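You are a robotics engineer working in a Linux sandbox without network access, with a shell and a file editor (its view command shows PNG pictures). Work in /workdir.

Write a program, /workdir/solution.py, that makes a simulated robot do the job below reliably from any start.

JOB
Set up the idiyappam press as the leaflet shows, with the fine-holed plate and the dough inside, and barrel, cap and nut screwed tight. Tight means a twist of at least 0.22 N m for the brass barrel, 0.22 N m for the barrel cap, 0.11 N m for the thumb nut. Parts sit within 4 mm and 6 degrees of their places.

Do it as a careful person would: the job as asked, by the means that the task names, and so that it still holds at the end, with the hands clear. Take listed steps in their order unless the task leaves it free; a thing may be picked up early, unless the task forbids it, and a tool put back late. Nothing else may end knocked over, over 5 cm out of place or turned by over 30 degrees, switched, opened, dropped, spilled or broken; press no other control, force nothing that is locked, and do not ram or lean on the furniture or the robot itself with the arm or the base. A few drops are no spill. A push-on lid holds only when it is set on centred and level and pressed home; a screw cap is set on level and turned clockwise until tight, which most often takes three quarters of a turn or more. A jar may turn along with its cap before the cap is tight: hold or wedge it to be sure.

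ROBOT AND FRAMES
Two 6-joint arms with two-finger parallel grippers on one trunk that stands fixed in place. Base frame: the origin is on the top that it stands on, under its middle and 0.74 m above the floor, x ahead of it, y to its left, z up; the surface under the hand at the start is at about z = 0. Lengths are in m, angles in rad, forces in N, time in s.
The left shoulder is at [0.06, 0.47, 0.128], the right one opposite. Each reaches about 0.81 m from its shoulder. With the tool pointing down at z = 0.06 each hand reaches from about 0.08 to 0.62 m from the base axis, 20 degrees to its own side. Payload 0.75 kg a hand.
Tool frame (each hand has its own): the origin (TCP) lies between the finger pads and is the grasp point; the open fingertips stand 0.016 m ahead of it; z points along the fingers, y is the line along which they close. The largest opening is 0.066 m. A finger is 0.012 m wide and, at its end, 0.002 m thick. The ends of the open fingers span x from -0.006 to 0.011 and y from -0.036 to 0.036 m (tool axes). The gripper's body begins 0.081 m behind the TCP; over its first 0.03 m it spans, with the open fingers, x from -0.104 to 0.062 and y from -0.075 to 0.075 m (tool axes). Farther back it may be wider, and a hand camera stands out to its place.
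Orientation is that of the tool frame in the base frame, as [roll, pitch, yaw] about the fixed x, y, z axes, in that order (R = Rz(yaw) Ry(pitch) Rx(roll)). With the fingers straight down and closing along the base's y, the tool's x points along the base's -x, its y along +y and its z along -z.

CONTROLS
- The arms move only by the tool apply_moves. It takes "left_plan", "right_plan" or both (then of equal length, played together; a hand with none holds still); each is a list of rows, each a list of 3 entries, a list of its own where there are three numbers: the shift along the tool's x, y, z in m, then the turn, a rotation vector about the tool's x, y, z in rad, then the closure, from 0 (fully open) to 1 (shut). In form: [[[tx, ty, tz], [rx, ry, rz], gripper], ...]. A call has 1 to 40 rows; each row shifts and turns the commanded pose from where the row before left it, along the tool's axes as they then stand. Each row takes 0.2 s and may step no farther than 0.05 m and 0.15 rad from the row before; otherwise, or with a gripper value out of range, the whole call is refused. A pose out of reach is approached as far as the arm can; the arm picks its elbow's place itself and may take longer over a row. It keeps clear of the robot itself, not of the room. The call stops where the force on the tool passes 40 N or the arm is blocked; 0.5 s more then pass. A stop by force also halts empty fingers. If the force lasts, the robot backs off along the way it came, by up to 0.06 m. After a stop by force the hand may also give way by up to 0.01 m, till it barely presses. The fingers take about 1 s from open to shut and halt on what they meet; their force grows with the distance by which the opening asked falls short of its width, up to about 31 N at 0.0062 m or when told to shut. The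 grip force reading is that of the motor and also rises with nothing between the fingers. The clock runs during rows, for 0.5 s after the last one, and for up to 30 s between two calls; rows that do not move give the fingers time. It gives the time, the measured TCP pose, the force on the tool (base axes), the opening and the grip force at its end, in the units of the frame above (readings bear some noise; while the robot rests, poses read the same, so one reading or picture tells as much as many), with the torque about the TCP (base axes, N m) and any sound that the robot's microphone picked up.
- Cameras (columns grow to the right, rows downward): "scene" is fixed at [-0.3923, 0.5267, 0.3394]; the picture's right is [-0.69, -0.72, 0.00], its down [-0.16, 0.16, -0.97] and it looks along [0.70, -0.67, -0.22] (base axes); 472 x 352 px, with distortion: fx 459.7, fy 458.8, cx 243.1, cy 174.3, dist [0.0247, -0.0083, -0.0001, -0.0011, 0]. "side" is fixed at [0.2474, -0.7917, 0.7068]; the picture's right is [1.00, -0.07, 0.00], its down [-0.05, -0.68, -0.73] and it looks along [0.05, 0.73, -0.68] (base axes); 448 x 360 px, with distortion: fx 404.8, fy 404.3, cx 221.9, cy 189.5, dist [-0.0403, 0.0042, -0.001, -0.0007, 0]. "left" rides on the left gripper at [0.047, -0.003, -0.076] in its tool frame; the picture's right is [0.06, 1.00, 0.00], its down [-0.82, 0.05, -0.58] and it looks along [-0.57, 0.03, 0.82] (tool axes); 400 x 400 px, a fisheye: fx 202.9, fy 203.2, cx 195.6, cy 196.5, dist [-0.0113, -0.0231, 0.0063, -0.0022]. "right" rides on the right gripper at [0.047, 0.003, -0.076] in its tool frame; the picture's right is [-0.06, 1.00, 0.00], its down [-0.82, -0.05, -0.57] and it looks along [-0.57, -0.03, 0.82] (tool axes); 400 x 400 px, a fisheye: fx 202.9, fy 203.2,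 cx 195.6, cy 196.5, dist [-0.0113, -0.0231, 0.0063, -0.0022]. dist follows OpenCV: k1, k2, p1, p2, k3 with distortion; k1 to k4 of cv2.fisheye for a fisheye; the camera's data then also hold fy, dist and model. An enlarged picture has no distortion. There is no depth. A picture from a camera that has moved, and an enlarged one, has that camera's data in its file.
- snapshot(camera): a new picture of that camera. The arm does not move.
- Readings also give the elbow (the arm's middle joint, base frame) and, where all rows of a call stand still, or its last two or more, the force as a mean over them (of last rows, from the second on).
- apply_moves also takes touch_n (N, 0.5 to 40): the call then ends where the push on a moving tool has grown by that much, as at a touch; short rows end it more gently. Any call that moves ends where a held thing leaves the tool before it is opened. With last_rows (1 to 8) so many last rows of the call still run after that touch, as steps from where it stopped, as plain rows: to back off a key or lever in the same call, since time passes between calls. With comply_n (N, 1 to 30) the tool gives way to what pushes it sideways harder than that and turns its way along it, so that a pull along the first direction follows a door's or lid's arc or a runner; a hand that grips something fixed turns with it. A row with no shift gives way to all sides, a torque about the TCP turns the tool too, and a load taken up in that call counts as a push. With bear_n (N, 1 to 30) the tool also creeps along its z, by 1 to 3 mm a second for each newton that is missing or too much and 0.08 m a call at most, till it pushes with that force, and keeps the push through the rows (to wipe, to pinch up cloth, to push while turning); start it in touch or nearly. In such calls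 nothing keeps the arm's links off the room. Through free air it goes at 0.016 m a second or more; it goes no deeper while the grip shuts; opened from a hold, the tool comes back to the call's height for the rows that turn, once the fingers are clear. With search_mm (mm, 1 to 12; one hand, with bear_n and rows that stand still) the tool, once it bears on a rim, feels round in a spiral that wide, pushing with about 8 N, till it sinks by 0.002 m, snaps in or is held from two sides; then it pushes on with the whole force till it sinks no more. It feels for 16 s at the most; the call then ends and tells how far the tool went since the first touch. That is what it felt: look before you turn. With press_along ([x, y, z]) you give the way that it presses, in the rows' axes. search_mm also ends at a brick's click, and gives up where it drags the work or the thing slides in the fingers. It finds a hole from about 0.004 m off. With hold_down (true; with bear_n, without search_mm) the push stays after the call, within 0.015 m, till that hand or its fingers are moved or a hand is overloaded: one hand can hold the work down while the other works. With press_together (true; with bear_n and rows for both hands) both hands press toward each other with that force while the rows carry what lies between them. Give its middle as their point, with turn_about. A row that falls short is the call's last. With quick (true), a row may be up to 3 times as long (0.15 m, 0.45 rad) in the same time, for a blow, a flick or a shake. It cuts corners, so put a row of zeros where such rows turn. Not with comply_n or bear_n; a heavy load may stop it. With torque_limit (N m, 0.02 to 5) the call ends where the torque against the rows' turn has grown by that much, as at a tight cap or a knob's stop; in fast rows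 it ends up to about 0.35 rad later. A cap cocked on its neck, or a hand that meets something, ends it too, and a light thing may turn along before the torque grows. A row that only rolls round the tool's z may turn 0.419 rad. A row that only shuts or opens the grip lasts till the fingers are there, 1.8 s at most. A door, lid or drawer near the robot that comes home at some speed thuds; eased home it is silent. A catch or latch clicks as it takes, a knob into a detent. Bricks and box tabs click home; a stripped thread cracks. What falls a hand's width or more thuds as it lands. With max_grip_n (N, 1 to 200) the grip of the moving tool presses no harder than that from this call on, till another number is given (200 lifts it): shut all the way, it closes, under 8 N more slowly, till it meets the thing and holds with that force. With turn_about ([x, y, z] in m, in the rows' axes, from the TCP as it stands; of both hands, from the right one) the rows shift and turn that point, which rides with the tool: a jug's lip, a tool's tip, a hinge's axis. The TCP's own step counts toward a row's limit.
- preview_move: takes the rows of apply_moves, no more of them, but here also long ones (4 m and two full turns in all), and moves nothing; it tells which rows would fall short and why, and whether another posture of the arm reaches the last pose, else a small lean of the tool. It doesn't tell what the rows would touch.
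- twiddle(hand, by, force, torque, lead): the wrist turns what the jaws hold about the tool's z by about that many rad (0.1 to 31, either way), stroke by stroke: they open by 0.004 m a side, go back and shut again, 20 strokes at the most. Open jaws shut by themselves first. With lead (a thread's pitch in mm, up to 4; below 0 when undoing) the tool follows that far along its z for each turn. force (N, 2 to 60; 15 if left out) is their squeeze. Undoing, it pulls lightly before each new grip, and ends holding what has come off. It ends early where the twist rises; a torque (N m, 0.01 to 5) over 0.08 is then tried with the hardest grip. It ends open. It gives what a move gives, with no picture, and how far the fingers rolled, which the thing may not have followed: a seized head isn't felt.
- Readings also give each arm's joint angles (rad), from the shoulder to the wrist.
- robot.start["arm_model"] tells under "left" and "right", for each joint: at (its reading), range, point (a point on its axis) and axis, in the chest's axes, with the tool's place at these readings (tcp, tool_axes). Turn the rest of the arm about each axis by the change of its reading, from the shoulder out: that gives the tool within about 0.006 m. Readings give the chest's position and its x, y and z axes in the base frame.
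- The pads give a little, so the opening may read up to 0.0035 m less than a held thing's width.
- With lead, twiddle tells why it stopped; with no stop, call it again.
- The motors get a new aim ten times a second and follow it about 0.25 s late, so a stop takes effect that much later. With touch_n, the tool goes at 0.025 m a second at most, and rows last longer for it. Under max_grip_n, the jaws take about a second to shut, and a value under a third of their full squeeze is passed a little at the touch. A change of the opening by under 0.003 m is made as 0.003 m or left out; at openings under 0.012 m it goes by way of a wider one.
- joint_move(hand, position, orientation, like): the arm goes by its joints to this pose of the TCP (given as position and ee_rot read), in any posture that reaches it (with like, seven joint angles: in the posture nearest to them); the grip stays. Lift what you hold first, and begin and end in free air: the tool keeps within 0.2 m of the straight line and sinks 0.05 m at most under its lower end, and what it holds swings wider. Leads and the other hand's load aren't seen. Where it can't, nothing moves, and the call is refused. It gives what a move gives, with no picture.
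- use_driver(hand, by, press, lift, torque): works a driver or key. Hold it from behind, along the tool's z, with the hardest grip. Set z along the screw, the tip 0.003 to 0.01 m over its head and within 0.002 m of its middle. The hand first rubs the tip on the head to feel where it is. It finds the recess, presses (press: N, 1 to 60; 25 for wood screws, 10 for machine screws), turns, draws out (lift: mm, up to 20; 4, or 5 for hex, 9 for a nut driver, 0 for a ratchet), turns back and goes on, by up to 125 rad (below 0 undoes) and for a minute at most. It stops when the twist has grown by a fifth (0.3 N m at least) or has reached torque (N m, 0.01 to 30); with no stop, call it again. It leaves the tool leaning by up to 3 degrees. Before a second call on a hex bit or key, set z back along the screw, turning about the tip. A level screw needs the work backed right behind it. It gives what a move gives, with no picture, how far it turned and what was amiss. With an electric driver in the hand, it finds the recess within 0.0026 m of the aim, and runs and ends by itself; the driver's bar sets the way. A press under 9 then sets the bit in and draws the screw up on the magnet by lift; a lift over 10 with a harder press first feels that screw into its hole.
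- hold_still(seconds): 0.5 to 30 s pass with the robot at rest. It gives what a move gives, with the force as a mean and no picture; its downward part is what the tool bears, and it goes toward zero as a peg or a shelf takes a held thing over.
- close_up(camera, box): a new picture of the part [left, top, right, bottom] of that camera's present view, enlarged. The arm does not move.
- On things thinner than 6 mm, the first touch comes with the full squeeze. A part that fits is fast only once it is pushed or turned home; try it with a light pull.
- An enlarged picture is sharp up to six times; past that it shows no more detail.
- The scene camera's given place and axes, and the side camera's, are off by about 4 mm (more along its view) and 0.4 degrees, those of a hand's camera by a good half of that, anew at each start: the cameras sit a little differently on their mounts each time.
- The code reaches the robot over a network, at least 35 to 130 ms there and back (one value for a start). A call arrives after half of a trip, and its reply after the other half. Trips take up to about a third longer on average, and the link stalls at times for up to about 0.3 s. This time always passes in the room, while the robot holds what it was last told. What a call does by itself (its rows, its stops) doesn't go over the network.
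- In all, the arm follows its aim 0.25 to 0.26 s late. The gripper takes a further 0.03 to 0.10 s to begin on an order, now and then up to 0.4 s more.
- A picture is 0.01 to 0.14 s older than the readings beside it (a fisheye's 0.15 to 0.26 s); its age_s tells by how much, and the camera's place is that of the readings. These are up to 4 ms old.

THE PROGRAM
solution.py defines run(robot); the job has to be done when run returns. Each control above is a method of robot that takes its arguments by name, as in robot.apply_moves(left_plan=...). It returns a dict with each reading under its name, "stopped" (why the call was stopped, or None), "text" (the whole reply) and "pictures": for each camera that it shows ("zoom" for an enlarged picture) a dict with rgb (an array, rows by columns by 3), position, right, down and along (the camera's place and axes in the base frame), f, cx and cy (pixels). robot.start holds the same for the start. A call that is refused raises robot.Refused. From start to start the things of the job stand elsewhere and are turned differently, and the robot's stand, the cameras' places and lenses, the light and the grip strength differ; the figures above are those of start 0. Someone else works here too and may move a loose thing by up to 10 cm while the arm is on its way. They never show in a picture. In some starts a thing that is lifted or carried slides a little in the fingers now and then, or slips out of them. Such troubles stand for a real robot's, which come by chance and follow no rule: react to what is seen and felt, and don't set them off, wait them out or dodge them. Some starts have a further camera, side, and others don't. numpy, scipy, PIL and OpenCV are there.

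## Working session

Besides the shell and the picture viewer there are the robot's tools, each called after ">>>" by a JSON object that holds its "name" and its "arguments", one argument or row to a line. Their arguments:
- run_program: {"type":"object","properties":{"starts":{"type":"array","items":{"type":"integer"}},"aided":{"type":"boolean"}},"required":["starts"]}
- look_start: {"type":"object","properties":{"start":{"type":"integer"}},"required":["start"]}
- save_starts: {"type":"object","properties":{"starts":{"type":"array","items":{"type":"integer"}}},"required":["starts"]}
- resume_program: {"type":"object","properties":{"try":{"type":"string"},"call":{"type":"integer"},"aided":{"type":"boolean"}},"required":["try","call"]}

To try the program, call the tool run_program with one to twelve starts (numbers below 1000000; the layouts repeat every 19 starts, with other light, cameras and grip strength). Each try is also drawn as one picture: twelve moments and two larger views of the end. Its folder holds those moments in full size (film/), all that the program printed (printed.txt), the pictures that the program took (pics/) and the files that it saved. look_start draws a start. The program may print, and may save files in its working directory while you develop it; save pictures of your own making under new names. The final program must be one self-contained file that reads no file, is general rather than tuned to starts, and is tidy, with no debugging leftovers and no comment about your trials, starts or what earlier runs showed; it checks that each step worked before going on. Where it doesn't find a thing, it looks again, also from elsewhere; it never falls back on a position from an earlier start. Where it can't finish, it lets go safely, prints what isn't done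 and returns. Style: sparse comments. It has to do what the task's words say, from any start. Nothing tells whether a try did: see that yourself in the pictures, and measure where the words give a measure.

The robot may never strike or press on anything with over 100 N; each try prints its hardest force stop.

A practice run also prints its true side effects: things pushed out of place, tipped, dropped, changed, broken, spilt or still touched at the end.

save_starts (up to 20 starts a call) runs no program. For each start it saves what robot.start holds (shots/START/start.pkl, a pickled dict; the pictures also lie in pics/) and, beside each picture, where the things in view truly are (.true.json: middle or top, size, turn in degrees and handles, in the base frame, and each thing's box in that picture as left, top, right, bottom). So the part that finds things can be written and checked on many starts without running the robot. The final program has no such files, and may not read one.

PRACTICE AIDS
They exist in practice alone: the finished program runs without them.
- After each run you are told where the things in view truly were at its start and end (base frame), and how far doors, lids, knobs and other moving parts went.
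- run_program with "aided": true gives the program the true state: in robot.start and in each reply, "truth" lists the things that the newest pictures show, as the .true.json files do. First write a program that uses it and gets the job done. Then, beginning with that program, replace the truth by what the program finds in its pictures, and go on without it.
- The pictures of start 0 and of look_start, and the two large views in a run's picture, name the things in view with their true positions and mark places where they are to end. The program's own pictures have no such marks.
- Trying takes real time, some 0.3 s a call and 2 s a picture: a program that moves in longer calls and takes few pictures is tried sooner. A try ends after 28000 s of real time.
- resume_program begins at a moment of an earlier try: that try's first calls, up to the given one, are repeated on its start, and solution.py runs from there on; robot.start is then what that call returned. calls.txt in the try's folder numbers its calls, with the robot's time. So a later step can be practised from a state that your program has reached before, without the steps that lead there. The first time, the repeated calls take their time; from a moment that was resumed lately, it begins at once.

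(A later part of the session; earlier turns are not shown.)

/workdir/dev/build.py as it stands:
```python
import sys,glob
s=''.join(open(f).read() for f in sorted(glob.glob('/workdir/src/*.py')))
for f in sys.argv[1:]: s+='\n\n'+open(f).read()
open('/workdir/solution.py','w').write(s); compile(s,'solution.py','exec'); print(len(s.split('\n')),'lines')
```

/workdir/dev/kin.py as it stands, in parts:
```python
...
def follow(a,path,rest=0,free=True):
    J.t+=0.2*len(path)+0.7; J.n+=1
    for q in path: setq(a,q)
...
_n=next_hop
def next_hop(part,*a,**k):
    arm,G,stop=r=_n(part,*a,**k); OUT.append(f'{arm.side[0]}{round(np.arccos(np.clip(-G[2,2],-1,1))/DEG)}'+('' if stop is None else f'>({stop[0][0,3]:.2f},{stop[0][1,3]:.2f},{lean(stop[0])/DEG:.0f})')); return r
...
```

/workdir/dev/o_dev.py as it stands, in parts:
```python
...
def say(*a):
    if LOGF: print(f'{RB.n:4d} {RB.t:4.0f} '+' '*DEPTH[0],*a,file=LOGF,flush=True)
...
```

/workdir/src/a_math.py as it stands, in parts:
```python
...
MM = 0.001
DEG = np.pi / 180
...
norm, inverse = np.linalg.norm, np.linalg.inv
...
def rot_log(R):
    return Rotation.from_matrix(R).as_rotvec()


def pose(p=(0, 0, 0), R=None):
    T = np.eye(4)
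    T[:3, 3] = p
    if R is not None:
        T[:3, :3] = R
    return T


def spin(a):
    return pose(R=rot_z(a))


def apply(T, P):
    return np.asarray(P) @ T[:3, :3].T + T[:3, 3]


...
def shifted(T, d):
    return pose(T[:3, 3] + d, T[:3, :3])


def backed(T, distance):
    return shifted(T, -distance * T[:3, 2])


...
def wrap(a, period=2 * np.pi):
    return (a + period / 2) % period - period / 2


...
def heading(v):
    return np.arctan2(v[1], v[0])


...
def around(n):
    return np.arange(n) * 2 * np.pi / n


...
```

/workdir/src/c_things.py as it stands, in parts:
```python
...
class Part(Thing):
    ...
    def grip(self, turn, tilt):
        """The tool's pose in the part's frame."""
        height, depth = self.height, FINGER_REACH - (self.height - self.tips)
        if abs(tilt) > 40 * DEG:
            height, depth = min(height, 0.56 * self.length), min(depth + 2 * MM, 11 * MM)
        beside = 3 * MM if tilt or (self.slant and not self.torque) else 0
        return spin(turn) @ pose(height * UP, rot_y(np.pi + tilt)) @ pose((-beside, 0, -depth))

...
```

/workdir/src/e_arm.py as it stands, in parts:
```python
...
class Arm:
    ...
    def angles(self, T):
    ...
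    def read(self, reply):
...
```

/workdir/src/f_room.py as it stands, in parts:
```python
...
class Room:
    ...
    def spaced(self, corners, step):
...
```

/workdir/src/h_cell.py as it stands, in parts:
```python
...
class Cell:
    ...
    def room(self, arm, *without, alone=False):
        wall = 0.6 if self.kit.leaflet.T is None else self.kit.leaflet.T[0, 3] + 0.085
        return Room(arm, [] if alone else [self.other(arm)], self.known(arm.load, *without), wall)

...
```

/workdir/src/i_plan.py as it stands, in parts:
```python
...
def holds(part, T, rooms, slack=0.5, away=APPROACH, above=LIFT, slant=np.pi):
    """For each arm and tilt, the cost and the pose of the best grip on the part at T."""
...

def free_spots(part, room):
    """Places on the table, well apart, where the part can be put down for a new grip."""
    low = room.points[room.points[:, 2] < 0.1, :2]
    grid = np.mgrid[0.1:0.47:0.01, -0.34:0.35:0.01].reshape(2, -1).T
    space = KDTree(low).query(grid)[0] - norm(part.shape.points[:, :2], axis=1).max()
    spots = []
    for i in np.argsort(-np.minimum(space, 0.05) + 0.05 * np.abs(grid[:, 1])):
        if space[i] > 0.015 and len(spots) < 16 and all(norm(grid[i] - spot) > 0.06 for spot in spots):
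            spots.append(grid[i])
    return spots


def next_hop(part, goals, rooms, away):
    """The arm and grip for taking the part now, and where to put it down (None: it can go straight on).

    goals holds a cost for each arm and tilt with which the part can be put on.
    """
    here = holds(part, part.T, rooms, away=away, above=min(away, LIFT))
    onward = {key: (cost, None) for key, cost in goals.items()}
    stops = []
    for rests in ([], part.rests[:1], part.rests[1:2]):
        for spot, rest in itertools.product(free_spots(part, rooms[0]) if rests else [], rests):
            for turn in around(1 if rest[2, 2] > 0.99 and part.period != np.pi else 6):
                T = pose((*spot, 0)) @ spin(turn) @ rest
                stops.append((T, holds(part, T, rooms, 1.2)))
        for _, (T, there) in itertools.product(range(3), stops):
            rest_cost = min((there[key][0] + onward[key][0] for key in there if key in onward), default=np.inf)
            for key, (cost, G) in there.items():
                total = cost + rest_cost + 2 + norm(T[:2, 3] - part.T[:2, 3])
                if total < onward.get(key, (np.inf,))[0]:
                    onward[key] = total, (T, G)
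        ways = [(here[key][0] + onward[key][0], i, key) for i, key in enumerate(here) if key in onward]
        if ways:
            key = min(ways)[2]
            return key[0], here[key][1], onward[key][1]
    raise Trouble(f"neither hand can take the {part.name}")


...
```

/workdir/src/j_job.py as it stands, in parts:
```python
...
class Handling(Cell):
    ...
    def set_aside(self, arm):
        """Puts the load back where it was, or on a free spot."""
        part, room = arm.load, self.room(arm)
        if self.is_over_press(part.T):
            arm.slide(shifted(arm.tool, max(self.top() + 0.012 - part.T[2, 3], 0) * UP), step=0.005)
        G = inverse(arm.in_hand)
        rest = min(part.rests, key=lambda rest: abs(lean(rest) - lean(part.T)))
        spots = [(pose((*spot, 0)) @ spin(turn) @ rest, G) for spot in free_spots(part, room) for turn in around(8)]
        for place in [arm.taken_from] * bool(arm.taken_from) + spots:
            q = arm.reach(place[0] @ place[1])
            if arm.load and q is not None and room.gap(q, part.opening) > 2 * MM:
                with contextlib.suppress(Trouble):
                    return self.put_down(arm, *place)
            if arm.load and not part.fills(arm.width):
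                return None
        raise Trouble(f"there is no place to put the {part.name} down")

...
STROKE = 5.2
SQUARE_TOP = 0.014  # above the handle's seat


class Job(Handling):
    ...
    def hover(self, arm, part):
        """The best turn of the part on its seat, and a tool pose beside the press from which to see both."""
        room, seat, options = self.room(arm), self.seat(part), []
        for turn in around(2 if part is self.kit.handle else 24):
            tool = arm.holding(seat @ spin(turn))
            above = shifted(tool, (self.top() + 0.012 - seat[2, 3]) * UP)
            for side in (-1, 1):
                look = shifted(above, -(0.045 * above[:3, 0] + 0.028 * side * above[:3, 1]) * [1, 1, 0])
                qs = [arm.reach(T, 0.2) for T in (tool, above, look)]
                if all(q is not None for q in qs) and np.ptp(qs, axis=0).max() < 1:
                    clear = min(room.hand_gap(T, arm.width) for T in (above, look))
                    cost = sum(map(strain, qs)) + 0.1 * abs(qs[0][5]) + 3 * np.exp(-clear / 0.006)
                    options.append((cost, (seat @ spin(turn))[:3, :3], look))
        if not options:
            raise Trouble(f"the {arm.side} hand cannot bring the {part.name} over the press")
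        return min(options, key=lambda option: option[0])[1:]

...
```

>>> {"name": "run_program", "arguments": {
  "starts": [15]
}}

```text
start 15: the program ran to its end; ended at 0 s after 1 calls; force stops 0; side effects: none; picture: runs/037_start15/film.png
truly, at the start (base frame, m): press stand middle [0.186, -0.031, 0.036], turned 105.0 degrees; fine-holed plate middle [0.292, 0.232, 0.026], turned -105.0 degrees; dough roll middle [0.102, 0.309, 0.027], turned -110.0 degrees; brass plunger middle [0.185, -0.215, 0.053], turned 26.0 degrees; cross handle middle [0.258, -0.302, 0.008], turned 99.0 degrees; brass barrel middle [0.125, 0.122, 0.029], turned -6.0 degrees; barrel cap middle [0.08, -0.259, 0.012], turned -73.0 degrees; thumb nut middle [-0.006, -0.356, 0.01], turned 56.0 degrees; slotted plate middle [0.272, 0.154, 0.026], turned -75.0 degrees; leaflet middle [0.494, -0.085, 0.133], turned -92.0 degrees; plate rest middle [0.292, 0.232, 0.011], turned -105.0 degrees; star plate middle [0.313, 0.309, 0.026], turned -105.0 degrees; steel saucer middle [0.102, 0.309, 0.006], turned -110.0 degrees
truly, at the end (base frame, m): press stand middle [0.186, -0.031, 0.036], turned 105.0 degrees; fine-holed plate middle [0.292, 0.232, 0.026], turned -105.0 degrees; dough roll middle [0.102, 0.309, 0.027], turned -110.0 degrees; brass plunger middle [0.185, -0.215, 0.053], turned 26.0 degrees; cross handle middle [0.258, -0.302, 0.008], turned 99.0 degrees; brass barrel middle [0.125, 0.122, 0.029], turned -6.0 degrees; barrel cap middle [0.08, -0.259, 0.012], turned -73.0 degrees; thumb nut middle [-0.006, -0.356, 0.01], turned 56.0 degrees; slotted plate middle [0.272, 0.154, 0.026], turned -75.0 degrees; leaflet middle [0.494, -0.085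, 0.133], turned -92.0 degrees; plate rest middle [0.292, 0.232, 0.011], turned -105.0 degrees; star plate middle [0.313, 0.309, 0.026], turned -105.0 degrees; steel saucer middle [0.102, 0.309, 0.006], turned -110.0 degrees
Traceback (most recent call last):
  File "solution.py", line 1815, in run
    go(JOB)
    ~~^^^^^
  File "solution.py", line 1832, in go
    arm.read(RB.joint_move(hand='right',position=T[:3,3].tolist(),like=np.insert(arm.angles(T),2,0).tolist(),orientation=Rotation.from_matrix(T[:3,:3]).as_euler('xyz').tolist()))
             ~~~~~~~~~~~~~^^^^^^^^^^^^^^^^^^^^^^^^^^^^^^^^^^^^^^^^^^^^^^^^^^^^^^^^^^^^^^^^^^^^^^^^^^^^^^^^^^^^^^^^^^^^^^^^^^^^^^^^^^^^^^^^^^^^^^^^^^^^^^^^^^^^^^^^^^^^^^^^^^^^^^^
  File "solution.py", line 1723, in f
    try: r=getattr(s.r,n)(**k)
           ~~~~~~~~~~~~~~^^^^^
Refused: it found no way there; nothing moved
```

```bash
cd /workdir && cat > dev/o_t.py <<'EOF'
def go(J):
    arm=J.arms[1]; p=J.kit.nut; p.T=pose((-0.006,-0.356,0))
    for sgn in (1,-1):
        C=[]
        for hd in (165,175,185,195,205,215):
            for tilt in (25,30,35,40,45,50):
                for turn in around(72):
                    tool=p.T@p.grip(turn,sgn*tilt*DEG)
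                    if abs(wrap(heading(tool[:,2])-hd*DEG))<0.01:
                        q=arm.angles(tool)
                        if q[0]<1.32 and q[2]<3.09 and abs(q[5])<3.04: C.append((hd,tilt,tool,q))
        q=np.mean([c[3] for c in C],0); q0=q.copy(); q0[1:5]=(-0.3,2.0,0,1.3); q0[0]=1.1
        arm.follow(J.room(arm).spaced([arm.q,q0],0.04))
        for hd,tilt,tool,q in C:
            aims=[arm.aim,backed(tool,0.1),backed(tool,0.05),tool]
            rows=[[S[:3,3].tolist(),rot_log(S[:3,:3]).tolist(),0.25] for S in (inverse(A)@B for A,B in zip(aims,aims[1:]))]
            say(sgn*tilt,hd,q,RB.preview_move(right_plan=rows)['text'][:150].replace('right hand would fall short:','').replace("the arm would meet the robot's body",'BODY'))
EOF
python3 dev/build.py dev/o_dev.py dev/o_t.py
```

```text
1837 lines
```

>>> {"name": "run_program", "arguments": {
  "starts": [15]
}}

```text
start 15: the program ran to its end; ended at 15 s after 53 calls; force stops 0; side effects: none; picture: runs/038_start15/film.png
truly, at the start (base frame, m): press stand middle [0.186, -0.031, 0.036], turned 105.0 degrees; fine-holed plate middle [0.292, 0.232, 0.026], turned -105.0 degrees; dough roll middle [0.102, 0.309, 0.027], turned -110.0 degrees; brass plunger middle [0.185, -0.215, 0.053], turned 26.0 degrees; cross handle middle [0.258, -0.302, 0.008], turned 99.0 degrees; brass barrel middle [0.125, 0.122, 0.029], turned -6.0 degrees; barrel cap middle [0.08, -0.259, 0.012], turned -73.0 degrees; thumb nut middle [-0.006, -0.356, 0.01], turned 56.0 degrees; slotted plate middle [0.272, 0.154, 0.026], turned -75.0 degrees; leaflet middle [0.494, -0.085, 0.133], turned -92.0 degrees; plate rest middle [0.292, 0.232, 0.011], turned -105.0 degrees; star plate middle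 [0.313, 0.309, 0.026], turned -105.0 degrees; steel saucer middle [0.102, 0.309, 0.006], turned -110.0 degrees
truly, at the end (base frame, m): press stand middle [0.186, -0.031, 0.036], turned 105.0 degrees; fine-holed plate middle [0.292, 0.232, 0.026], turned -105.0 degrees; dough roll middle [0.102, 0.309, 0.027], turned -110.0 degrees; brass plunger middle [0.185, -0.215, 0.053], turned 26.0 degrees; cross handle middle [0.258, -0.302, 0.008], turned 99.0 degrees; brass barrel middle [0.125, 0.122, 0.029], turned -6.0 degrees; barrel cap middle [0.08, -0.259, 0.012], turned -73.0 degrees; thumb nut middle [-0.006, -0.356, 0.01], turned 56.0 degrees; slotted plate middle [0.272, 0.154, 0.026], turned -75.0 degrees; leaflet middle [0.494, -0.085, 0.133], turned -92.0 degrees; plate rest middle [0.292, 0.232, 0.011], turned -105.0 degrees; star plate middle [0.313, 0.309, 0.026], turned -105.0 degrees; steel saucer middle [0.102, 0.309, 0.006], turned -110.0 degrees
```

```bash
cd /workdir && cut -c11-190 runs/038_start15/log.txt
```

```text
 30 165 [ 1.15 -0.54  2.96  0.67  0.93  0.94]  row 1, 2, 3 (row 1: BODY; short by 0.014 m and 0.07 rad; no clear posture reaches the last
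 35 165 [ 0.99 -0.45  2.97  0.72  0.97  0.73]  row 1, 2, 3 (row 1: BODY; short by 0.021 m and 0.105 rad; no clear posture reaches the las
 40 165 [ 0.86 -0.33  2.97  0.75  1.    0.54]  row 1, 2, 3 (row 1: BODY; short by 0.036 m and 0.192 rad; no clear posture reaches the las
 45 165 [ 0.75 -0.2   2.96  0.78  1.02  0.37]  row 1, 2, 3 (row 1: BODY; short by 0.048 m and 0.262 rad; no clear posture reaches the las
 50 165 [ 0.66 -0.06  2.95  0.79  1.04  0.24]  row 1, 2, 3 (row 1: BODY; short by 0.051 m and 0.279 rad; no clear posture reaches the las
 30 175 [ 1.19 -0.44  2.91  0.63  0.94  0.83]  row 1, 2, 3 (row 1: BODY; short by 0.01 m and 0.035 rad; no clear posture reaches the last
 35 175 [ 1.06 -0.35  2.91  0.68  0.98  0.65]  row 1, 2, 3 (row 1: BODY; short by 0.022 m and 0.105 rad; no clear posture reaches the las
 40 175 [ 0.96 -0.25  2.9   0.71  1.02  0.49]  row 1, 2, 3 (row 1: BODY; short by 0.033 m and 0.157 rad; no clear posture reaches the las
 45 175 [ 0.87 -0.13  2.89  0.74  1.04  0.36]  row 1, 2, 3 (row 1: BODY; short by 0.038 m and 0.192 rad; no clear posture reaches the las
 50 175 [ 0.8  -0.02  2.87  0.74  1.07  0.25]  row 1, 2, 3 (row 1: BODY; short by 0.039 m and 0.209 rad; no clear posture reaches the las
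 30 185 [ 1.24 -0.36  2.86  0.59  0.96  0.73]  row 1, 2, 3 (row 1: BODY; short by 0.009 m and 0.035 rad; no clear posture reaches the las
 35 185 [ 1.14 -0.27  2.85  0.63  1.    0.59]  row 1, 2, 3 (row 1: BODY; short by 0.021 m and 0.087 rad; no clear posture reaches the las
 40 185 [ 1.05 -0.18  2.84  0.66  1.04  0.46]  row 1, 2, 3 (row 1: BODY; short by 0.026 m and 0.122 rad; no clear posture reaches the las
 45 185 [ 0.98 -0.07  2.82  0.68  1.07  0.35]  row 1, 2, 3 (row 1: BODY; short by 0.026 m and 0.14 rad; no clear posture reaches the last
 50 185 [0.92 0.03 2.8  0.69 1.1  0.26]  row 1, 2, 3 (row 1: BODY; short by 0.025 m and 0.14 rad; no clear posture reaches the last
 30 195 [ 1.3  -0.29  2.8   0.54  0.99  0.66]  row 1, 2, 3 (row 1: BODY; short by 0.009 m and 0.035 rad; no clear posture reaches the las
 35 195 [ 1.22 -0.21  2.79  0.58  1.03  0.53]  row 1, 2, 3 (row 1: BODY; short by 0.016 m and 0.07 rad; no clear posture reaches the last
 40 195 [ 1.15 -0.12  2.77  0.6   1.06  0.43]  row 1, 2, 3 (row 1: BODY; short by 0.016 m and 0.07 rad; no clear posture reaches the last
 45 195 [ 1.09 -0.03  2.75  0.62  1.1   0.34]  row 1, 2, 3 (row 1: BODY; short by 0.016 m and 0.07 rad; no clear posture reaches the last
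 50 195 [1.04 0.07 2.73 0.63 1.14 0.27]  row 1, 2, 3 (row 1: BODY; short by 0.01 m and 0.052 rad; no clear posture reaches the last
 35 205 [ 1.3  -0.15  2.73  0.53  1.05  0.48]  row 1, 2, 3 (row 1: BODY; short by 0.007 m and 0.035 rad; no clear posture reaches the las
 40 205 [ 1.24 -0.07  2.71  0.55  1.1   0.4 ]  row 1, 2, 3 (row 1: BODY; short by 0.007 m and 0.035 rad; no clear posture reaches the las
 45 205 [1.19 0.02 2.69 0.56 1.13 0.32]  row 2, 3 (row 2: BODY; short by 0.049 m and 0.0 rad; no clear posture reaches the last pos
 50 205 [1.15 0.1  2.66 0.57 1.18 0.26]  row 2, 3 (row 2: BODY; short by 0.041 m and 0.0 rad; no clear posture reaches the last pos
 45 215 [1.29 0.06 2.63 0.5  1.17 0.31]  row 2, 3 (row 2: BODY; short by 0.026 m and 0.0 rad; no clear posture reaches the last pos
 50 215 [1.26 0.14 2.6  0.51 1.21 0.26]  row 2, 3 (row 2: BODY; short by 0.019 m and 0.0 rad; no clear posture reaches the last pos
 -30 165 [ 1.2  -0.56  2.96  0.67  0.93 -2.14]  row 1, 2, 3 (row 1: BODY; short by 0.01 m and 0.052 rad; no clear posture reaches the last
 -35 165 [ 1.04 -0.48  2.97  0.73  0.98 -2.36]  row 1, 2, 3 (row 1: BODY; short by 0.023 m and 0.105 rad; no clear posture reaches the las
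 -40 165 [ 0.9  -0.37  2.97  0.76  1.02 -2.55]  row 1, 2, 3 (row 1: BODY; short by 0.037 m and 0.175 rad; no clear posture reaches the las
 -45 165 [ 0.79 -0.24  2.97  0.79  1.04 -2.72]  row 1, 2, 3 (row 1: BODY; short by 0.048 m and 0.262 rad; no clear posture reaches the las
 -50 165 [ 0.69 -0.11  2.95  0.8   1.06 -2.87]  row 1, 2, 3 (row 1: BODY; short by 0.051 m and 0.279 rad; no clear posture reaches the las
 -30 175 [ 1.23 -0.46  2.91  0.64  0.95 -2.27]  row 1, 2, 3 (row 1: BODY; short by 0.011 m and 0.052 rad; no clear posture reaches the las
 -35 175 [ 1.1  -0.38  2.91  0.69  0.99 -2.45]  row 1, 2, 3 (row 1: BODY; short by 0.022 m and 0.105 rad; no clear posture reaches the las
 -40 175 [ 0.99 -0.28  2.9   0.72  1.03 -2.61]  row 1, 2, 3 (row 1: BODY; short by 0.034 m and 0.175 rad; no clear posture reaches the las
 -45 175 [ 0.9  -0.17  2.9   0.74  1.06 -2.75]  row 1, 2, 3 (row 1: BODY; short by 0.038 m and 0.192 rad; no clear posture reaches the las
 -50 175 [ 0.82 -0.05  2.88  0.75  1.09 -2.86]  row 1, 2, 3 (row 1: BODY; short by 0.038 m and 0.209 rad; no clear posture reaches the las
 -30 185 [ 1.28 -0.38  2.86  0.6   0.97 -2.37]  row 1, 2, 3 (row 1: BODY; short by 0.011 m and 0.035 rad; no clear posture reaches the las
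 -35 185 [ 1.17 -0.3   2.85  0.64  1.01 -2.52]  row 1, 2, 3 (row 1: BODY; short by 0.021 m and 0.087 rad; no clear posture reaches the las
 -40 185 [ 1.08 -0.21  2.84  0.67  1.05 -2.65]  row 1, 2, 3 (row 1: BODY; short by 0.026 m and 0.122 rad; no clear posture reaches the las
 -45 185 [ 1.01 -0.11  2.83  0.69  1.08 -2.76]  row 1, 2, 3 (row 1: BODY; short by 0.026 m and 0.14 rad; no clear posture reaches the last
 -50 185 [ 0.94 -0.01  2.81  0.7   1.12 -2.86]  row 1, 2, 3 (row 1: BODY; short by 0.024 m and 0.122 rad; no clear posture reaches the las
 -35 195 [ 1.25 -0.24  2.79  0.59  1.04 -2.58]  row 1, 2, 3 (row 1: BODY; short by 0.016 m and 0.07 rad; no clear posture reaches the last
 -40 195 [ 1.17 -0.15  2.78  0.61  1.08 -2.69]  row 1, 2, 3 (row 1: BODY; short by 0.017 m and 0.07 rad; no clear posture reaches the last
 -45 195 [ 1.11 -0.06  2.76  0.63  1.11 -2.78]  row 1, 2, 3 (row 1: BODY; short by 0.015 m and 0.07 rad; no clear posture reaches the last
 -50 195 [ 1.05  0.04  2.74  0.64  1.15 -2.86]  row 1, 2, 3 (row 1: BODY; short by 0.01 m and 0.052 rad; no clear posture reaches the last
 -40 205 [ 1.26 -0.1   2.72  0.55  1.11 -2.72]  row 1, 2, 3 (row 1: BODY; short by 0.006 m and 0.017 rad; no clear posture reaches the las
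 -45 205 [ 1.21 -0.01  2.7   0.57  1.15 -2.8 ]  row 2, 3 (row 2: BODY; short by 0.049 m and 0.0 rad; no clear posture reaches the last pos
 -50 205 [ 1.16  0.08  2.67  0.58  1.19 -2.86]  row 2, 3 (row 2: BODY; short by 0.04 m and 0.0 rad; no clear posture reaches the last pose
 -45 215 [ 1.3   0.03  2.64  0.51  1.18 -2.82]  row 2, 3 (row 2: BODY; short by 0.024 m and 0.0 rad; no clear posture reaches the last pos
 -50 215 [ 1.27  0.11  2.61  0.52  1.23 -2.87]  row 2, 3 (row 2: BODY; short by 0.018 m and 0.0 rad; no clear posture reaches the last pos
```

```bash
cd /workdir && python3 - <<'EOF'
def sub(f,a,b,n=1):
    s=open(f).read(); assert s.count(a)>=1,(f,a); open(f,'w').write(s.replace(a,b) if n==0 else s.replace(a,b,n))
s=open('src/i_plan.py').read()
i,j=s.index('def free_spots'),s.index('def next_hop')
s=s[:i]+'''def free_places(part, rest, room, turns):
    """Poses on the table, well apart, at which the part has room in that way of resting."""
    low = KDTree(room.points[room.points[:, 2] < 0.1, :2])
    grid = np.mgrid[0.1:0.47:0.01, -0.34:0.35:0.01].reshape(2, -1).T
    for T in [spin(turn) @ rest for turn in turns]:
        footprint = np.unique((apply(T, part.shape.points)[:, :2] / 0.012).round(), axis=0) * 0.012
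        space = low.query(grid[:, None] + footprint, distance_upper_bound=0.04)[0].min(1).clip(0, 0.04)
        spots = []
        for i in np.argsort(0.15 * np.abs(grid[:, 1]) - space):
            if space[i] > 0.015 and len(spots) < 20 / len(turns) + 4 and all(norm(grid[i] - s) > 0.05 for s in spots):
                spots.append(grid[i])
                yield shifted(T, np.r_[grid[i], 0])


'''+s[j:]
open('src/i_plan.py','w').write(s)
sub('src/i_plan.py','''        for spot, rest in itertools.product(free_spots(part, rooms[0]) if rests else [], rests):
            for turn in around(1 if rest[2, 2] > 0.99 and part.period != np.pi else 6):
                T = pose((*spot, 0)) @ spin(turn) @ rest
                stops.append((T, holds(part, T, rooms, 1.2)))
''','''        for rest in rests:
            turns = around(6) if rest[2, 2] < 0.99 else around(12)[:6] if part.period == np.pi else [0]
            stops += [(T, holds(part, T, rooms, 1.2)) for T in free_places(part, rest, rooms[0], turns)]
''')
sub('src/j_job.py','''        spots = [(pose((*spot, 0)) @ spin(turn) @ rest, G) for spot in free_spots(part, room) for turn in around(8)]
''','''        spots = [(T, G) for T in free_places(part, rest, room, around(8))]
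''')
sub('src/j_job.py','''            for side in (-1, 1):
                look = shifted(above, -(0.045 * above[:3, 0] + 0.028 * side * above[:3, 1]) * [1, 1, 0])
''','''            for (rank, (ahead, beside, back)), side in itertools.product(enumerate(LOOKS), (-1, 1)):
                look = shifted(backed(above, back), above[:3, :2] @ [-ahead, side * beside] * [1, 1, 0])
''')
sub('src/j_job.py','''                    cost = sum(map(strain, qs)) + 0.1 * abs(qs[0][5]) + 3 * np.exp(-clear / 0.006)
''','''                    cost = sum(map(strain, qs)) + 0.1 * abs(qs[0][5]) + 3 * np.exp(-clear / 0.006) + 0.6 * rank
''')
sub('src/j_job.py','''SQUARE_TOP = 0.014  # above the handle's seat
''','''SQUARE_TOP = 0.014  # above the handle's seat
LOOKS = np.array([(45, 28, 0), (25, 25, 35), (10, 20, 50), (20, 20, 0), (0, 0, 0)]) * MM
''')
EOF
(OMP_NUM_THREADS=1 python3 dev/kin.py 0 1 2 3 4 5 6 7 8 > /tmp/k1.txt 2>&1 & OMP_NUM_THREADS=1 python3 dev/kin.py 9 10 11 12 13 14 15 16 17 18 > /tmp/k2.txt 2>&1; wait); cat /tmp/k1.txt /tmp/k2.txt
```

```text
0 moved 0 t438 n167 cpu6 fine: l15 barr: l60 doug: l30 plun: r0 cap: r0 hand: r0 nut: r0
1 moved 0 t503 n191 cpu31 fine: l0 barr: l60 doug: l0 plun: l0 cap: r0>(0.22,-0.04,0) l0 hand: r0>(0.36,0.00,0) l0 nut: r15>(0.37,0.05,0) l0
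2 moved 0 t437 n166 cpu6 fine: l15 barr: r60 doug: l30 plun: r0 cap: r0 hand: r0 nut: r0
3 moved 18 t520 n200 cpu34 fine: l0 barr: r45 doug: l0 plun: r30 cap: r0>(0.35,0.00,0) l0 hand: r0>(0.35,0.00,0) l0 nut: r15>(0.33,0.00,0) l0
4 moved 0 t494 n191 cpu31 fine: l0 barr: l15 doug: l0 plun: r15 cap: r15>(0.39,0.05,0) l0 hand: r0>(0.37,0.00,0) l0 nut: r30>(0.38,0.05,0) l0
5 moved 0 t471 n183 cpu23 fine: l0 barr: l105>(0.22,0.14,97) l60 doug: l15 plun: r15 cap: r15>(0.21,-0.14,0) r0 hand: r0 nut: r0
6 moved 0 t452 n166 cpu6 fine: l15 barr: l60 doug: l30 plun: r0 cap: r0 hand: r0 nut: r0
7 moved 23 t474 n189 cpu24 fine: l15 barr: l90>(0.19,0.07,97) l60 doug: l15 plun: r0 cap: r15>(0.28,-0.19,0) r0 hand: r0 nut: r0
8 moved 29 t535 n207 cpu37 fine: l0 barr: l105>(0.44,0.09,97) r60 doug: l0 plun: r15 cap: l15>(0.40,0.09,0) l0 hand: r15>(0.40,0.05,0) l0 nut: r30>(0.41,0.06,0) l0
9 moved 23 t516 n201 cpu32 fine: l0 barr: r60 doug: l0 plun: r15 cap: r0>(0.32,0.00,0) l0 hand: r0>(0.28,-0.04,0) l0 nut: r0>(0.31,0.00,0) l0
10 moved 0 t484 n181 cpu23 fine: l15 barr: l120>(0.16,0.18,97) l60 doug: l30 plun: r30 cap: r30>(0.41,-0.31,0) r0 hand: r0 nut: r0
11 moved 0 t515 n198 cpu37 fine: l0 barr: l105>(0.22,0.18,97) l60 doug: l0 plun: r15 cap: r15>(0.35,0.05,0) l0 hand: r0>(0.34,0.00,0) l0 nut: r0>(0.34,0.00,0) l0
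12 moved 0 t455 n173 cpu18 fine: l15 barr: l60 doug: l30 plun: r0 cap: r0 hand: r0 nut: r15>(0.38,-0.16,0) r0
13 moved 0 t440 n166 cpu6 fine: l0 barr: l60 doug: l15 plun: r0 cap: r0 hand: r0 nut: r0
14 moved 33 t529 n205 cpu33 fine: l0 barr: l60 doug: l0 plun: r15 cap: l45>(0.16,0.13,0) l0 hand: r15>(0.42,0.00,0) l15>(0.43,0.05,0) l0 nut: r15>(0.41,0.03,0) l0
15 moved 0 t314 n128 cpu28 fine: l15 barr: l60 doug: l15 plun: r0 cap: r15>(0.24,-0.17,0) r0 hand: r0 nut: TROUBLE neither hand can take the nut
16 moved 18 t471 n181 cpu9 fine: l15 barr: l60 doug: l15 plun: r0 cap: r0 hand: r30>(0.46,-0.08,0) r0 nut: r0
17 moved 0 t516 n193 cpu29 fine: l0 barr: r45 doug: l0 plun: r30 cap: r0>(0.22,-0.03,0) l0 hand: r0>(0.24,-0.04,0) l0 nut: r0>(0.23,-0.04,0) l0
18 moved 75 t487 n182 cpu14 fine: l15 barr: l90>(0.26,0.04,97) l60 doug: l30 plun: r15 cap: r0 hand: r0 nut: r0
```

```bash
cd /workdir && python3 dev/build.py dev/o_dev.py
```

```text
1820 lines
```

>>> {"name": "run_program", "arguments": {
  "starts": [0],
  "aided": true
}}

```text
start 0: the program ran to its end; ended at 872 s after 569 calls; force stops 0; side effects: none; picture: runs/039_start0/film.png
truly, at the start (base frame, m): press stand middle [0.288, -0.08, 0.036], turned -119.0 degrees; fine-holed plate middle [0.416, 0.177, 0.026], turned -92.0 degrees; dough roll middle [0.211, 0.283, 0.027], turned -58.0 degrees; brass plunger middle [0.253, -0.29, 0.053], turned 158.0 degrees; cross handle middle [0.437, -0.178, 0.008], turned -89.0 degrees; brass barrel middle [0.24, 0.124, 0.029], turned 37.0 degrees; barrel cap middle [0.287, -0.397, 0.012], turned 59.0 degrees; thumb nut middle [0.536, -0.312, 0.01], turned -102.0 degrees; slotted plate middle [0.413, 0.097, 0.026], turned -62.0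 degrees; plate rest middle [0.416, 0.177, 0.011], turned -92.0 degrees; star plate middle [0.418, 0.257, 0.026], turned -92.0 degrees; leaflet middle [0.645, -0.022, 0.133], turned -84.0 degrees; steel saucer middle [0.211, 0.283, 0.006], turned -58.0 degrees
truly, at the end (base frame, m): press stand middle [0.287, -0.08, 0.036], turned -119.0 degrees; fine-holed plate middle [0.288, -0.08, 0.072], turned -105.0 degrees; dough roll middle [0.287, -0.08, 0.098], turned 1.0 degrees; brass plunger middle [0.288, -0.081, 0.173], turned 142.0 degrees; cross handle middle [0.288, -0.081, 0.207], turned 61.0 degrees; brass barrel middle [0.287, -0.08, 0.1], turned -106.0 degrees; barrel cap middle [0.287, -0.08, 0.14], turned 104.0 degrees; thumb nut middle [0.288, -0.081, 0.224], turned 141.0 degrees; steel saucer middle [0.211, 0.283, 0.006], turned -58.0 degrees; star plate middle [0.418, 0.257, 0.026], turned -92.0 degrees; plate rest middle [0.416, 0.177, 0.011], turned -92.0 degrees; steel canister middle [0.69, 0.52, 0.068], turned -76.0 degrees
Trouble: the handle is not where it was.
left to do: [] calls 569 t 872 cpu 51
```

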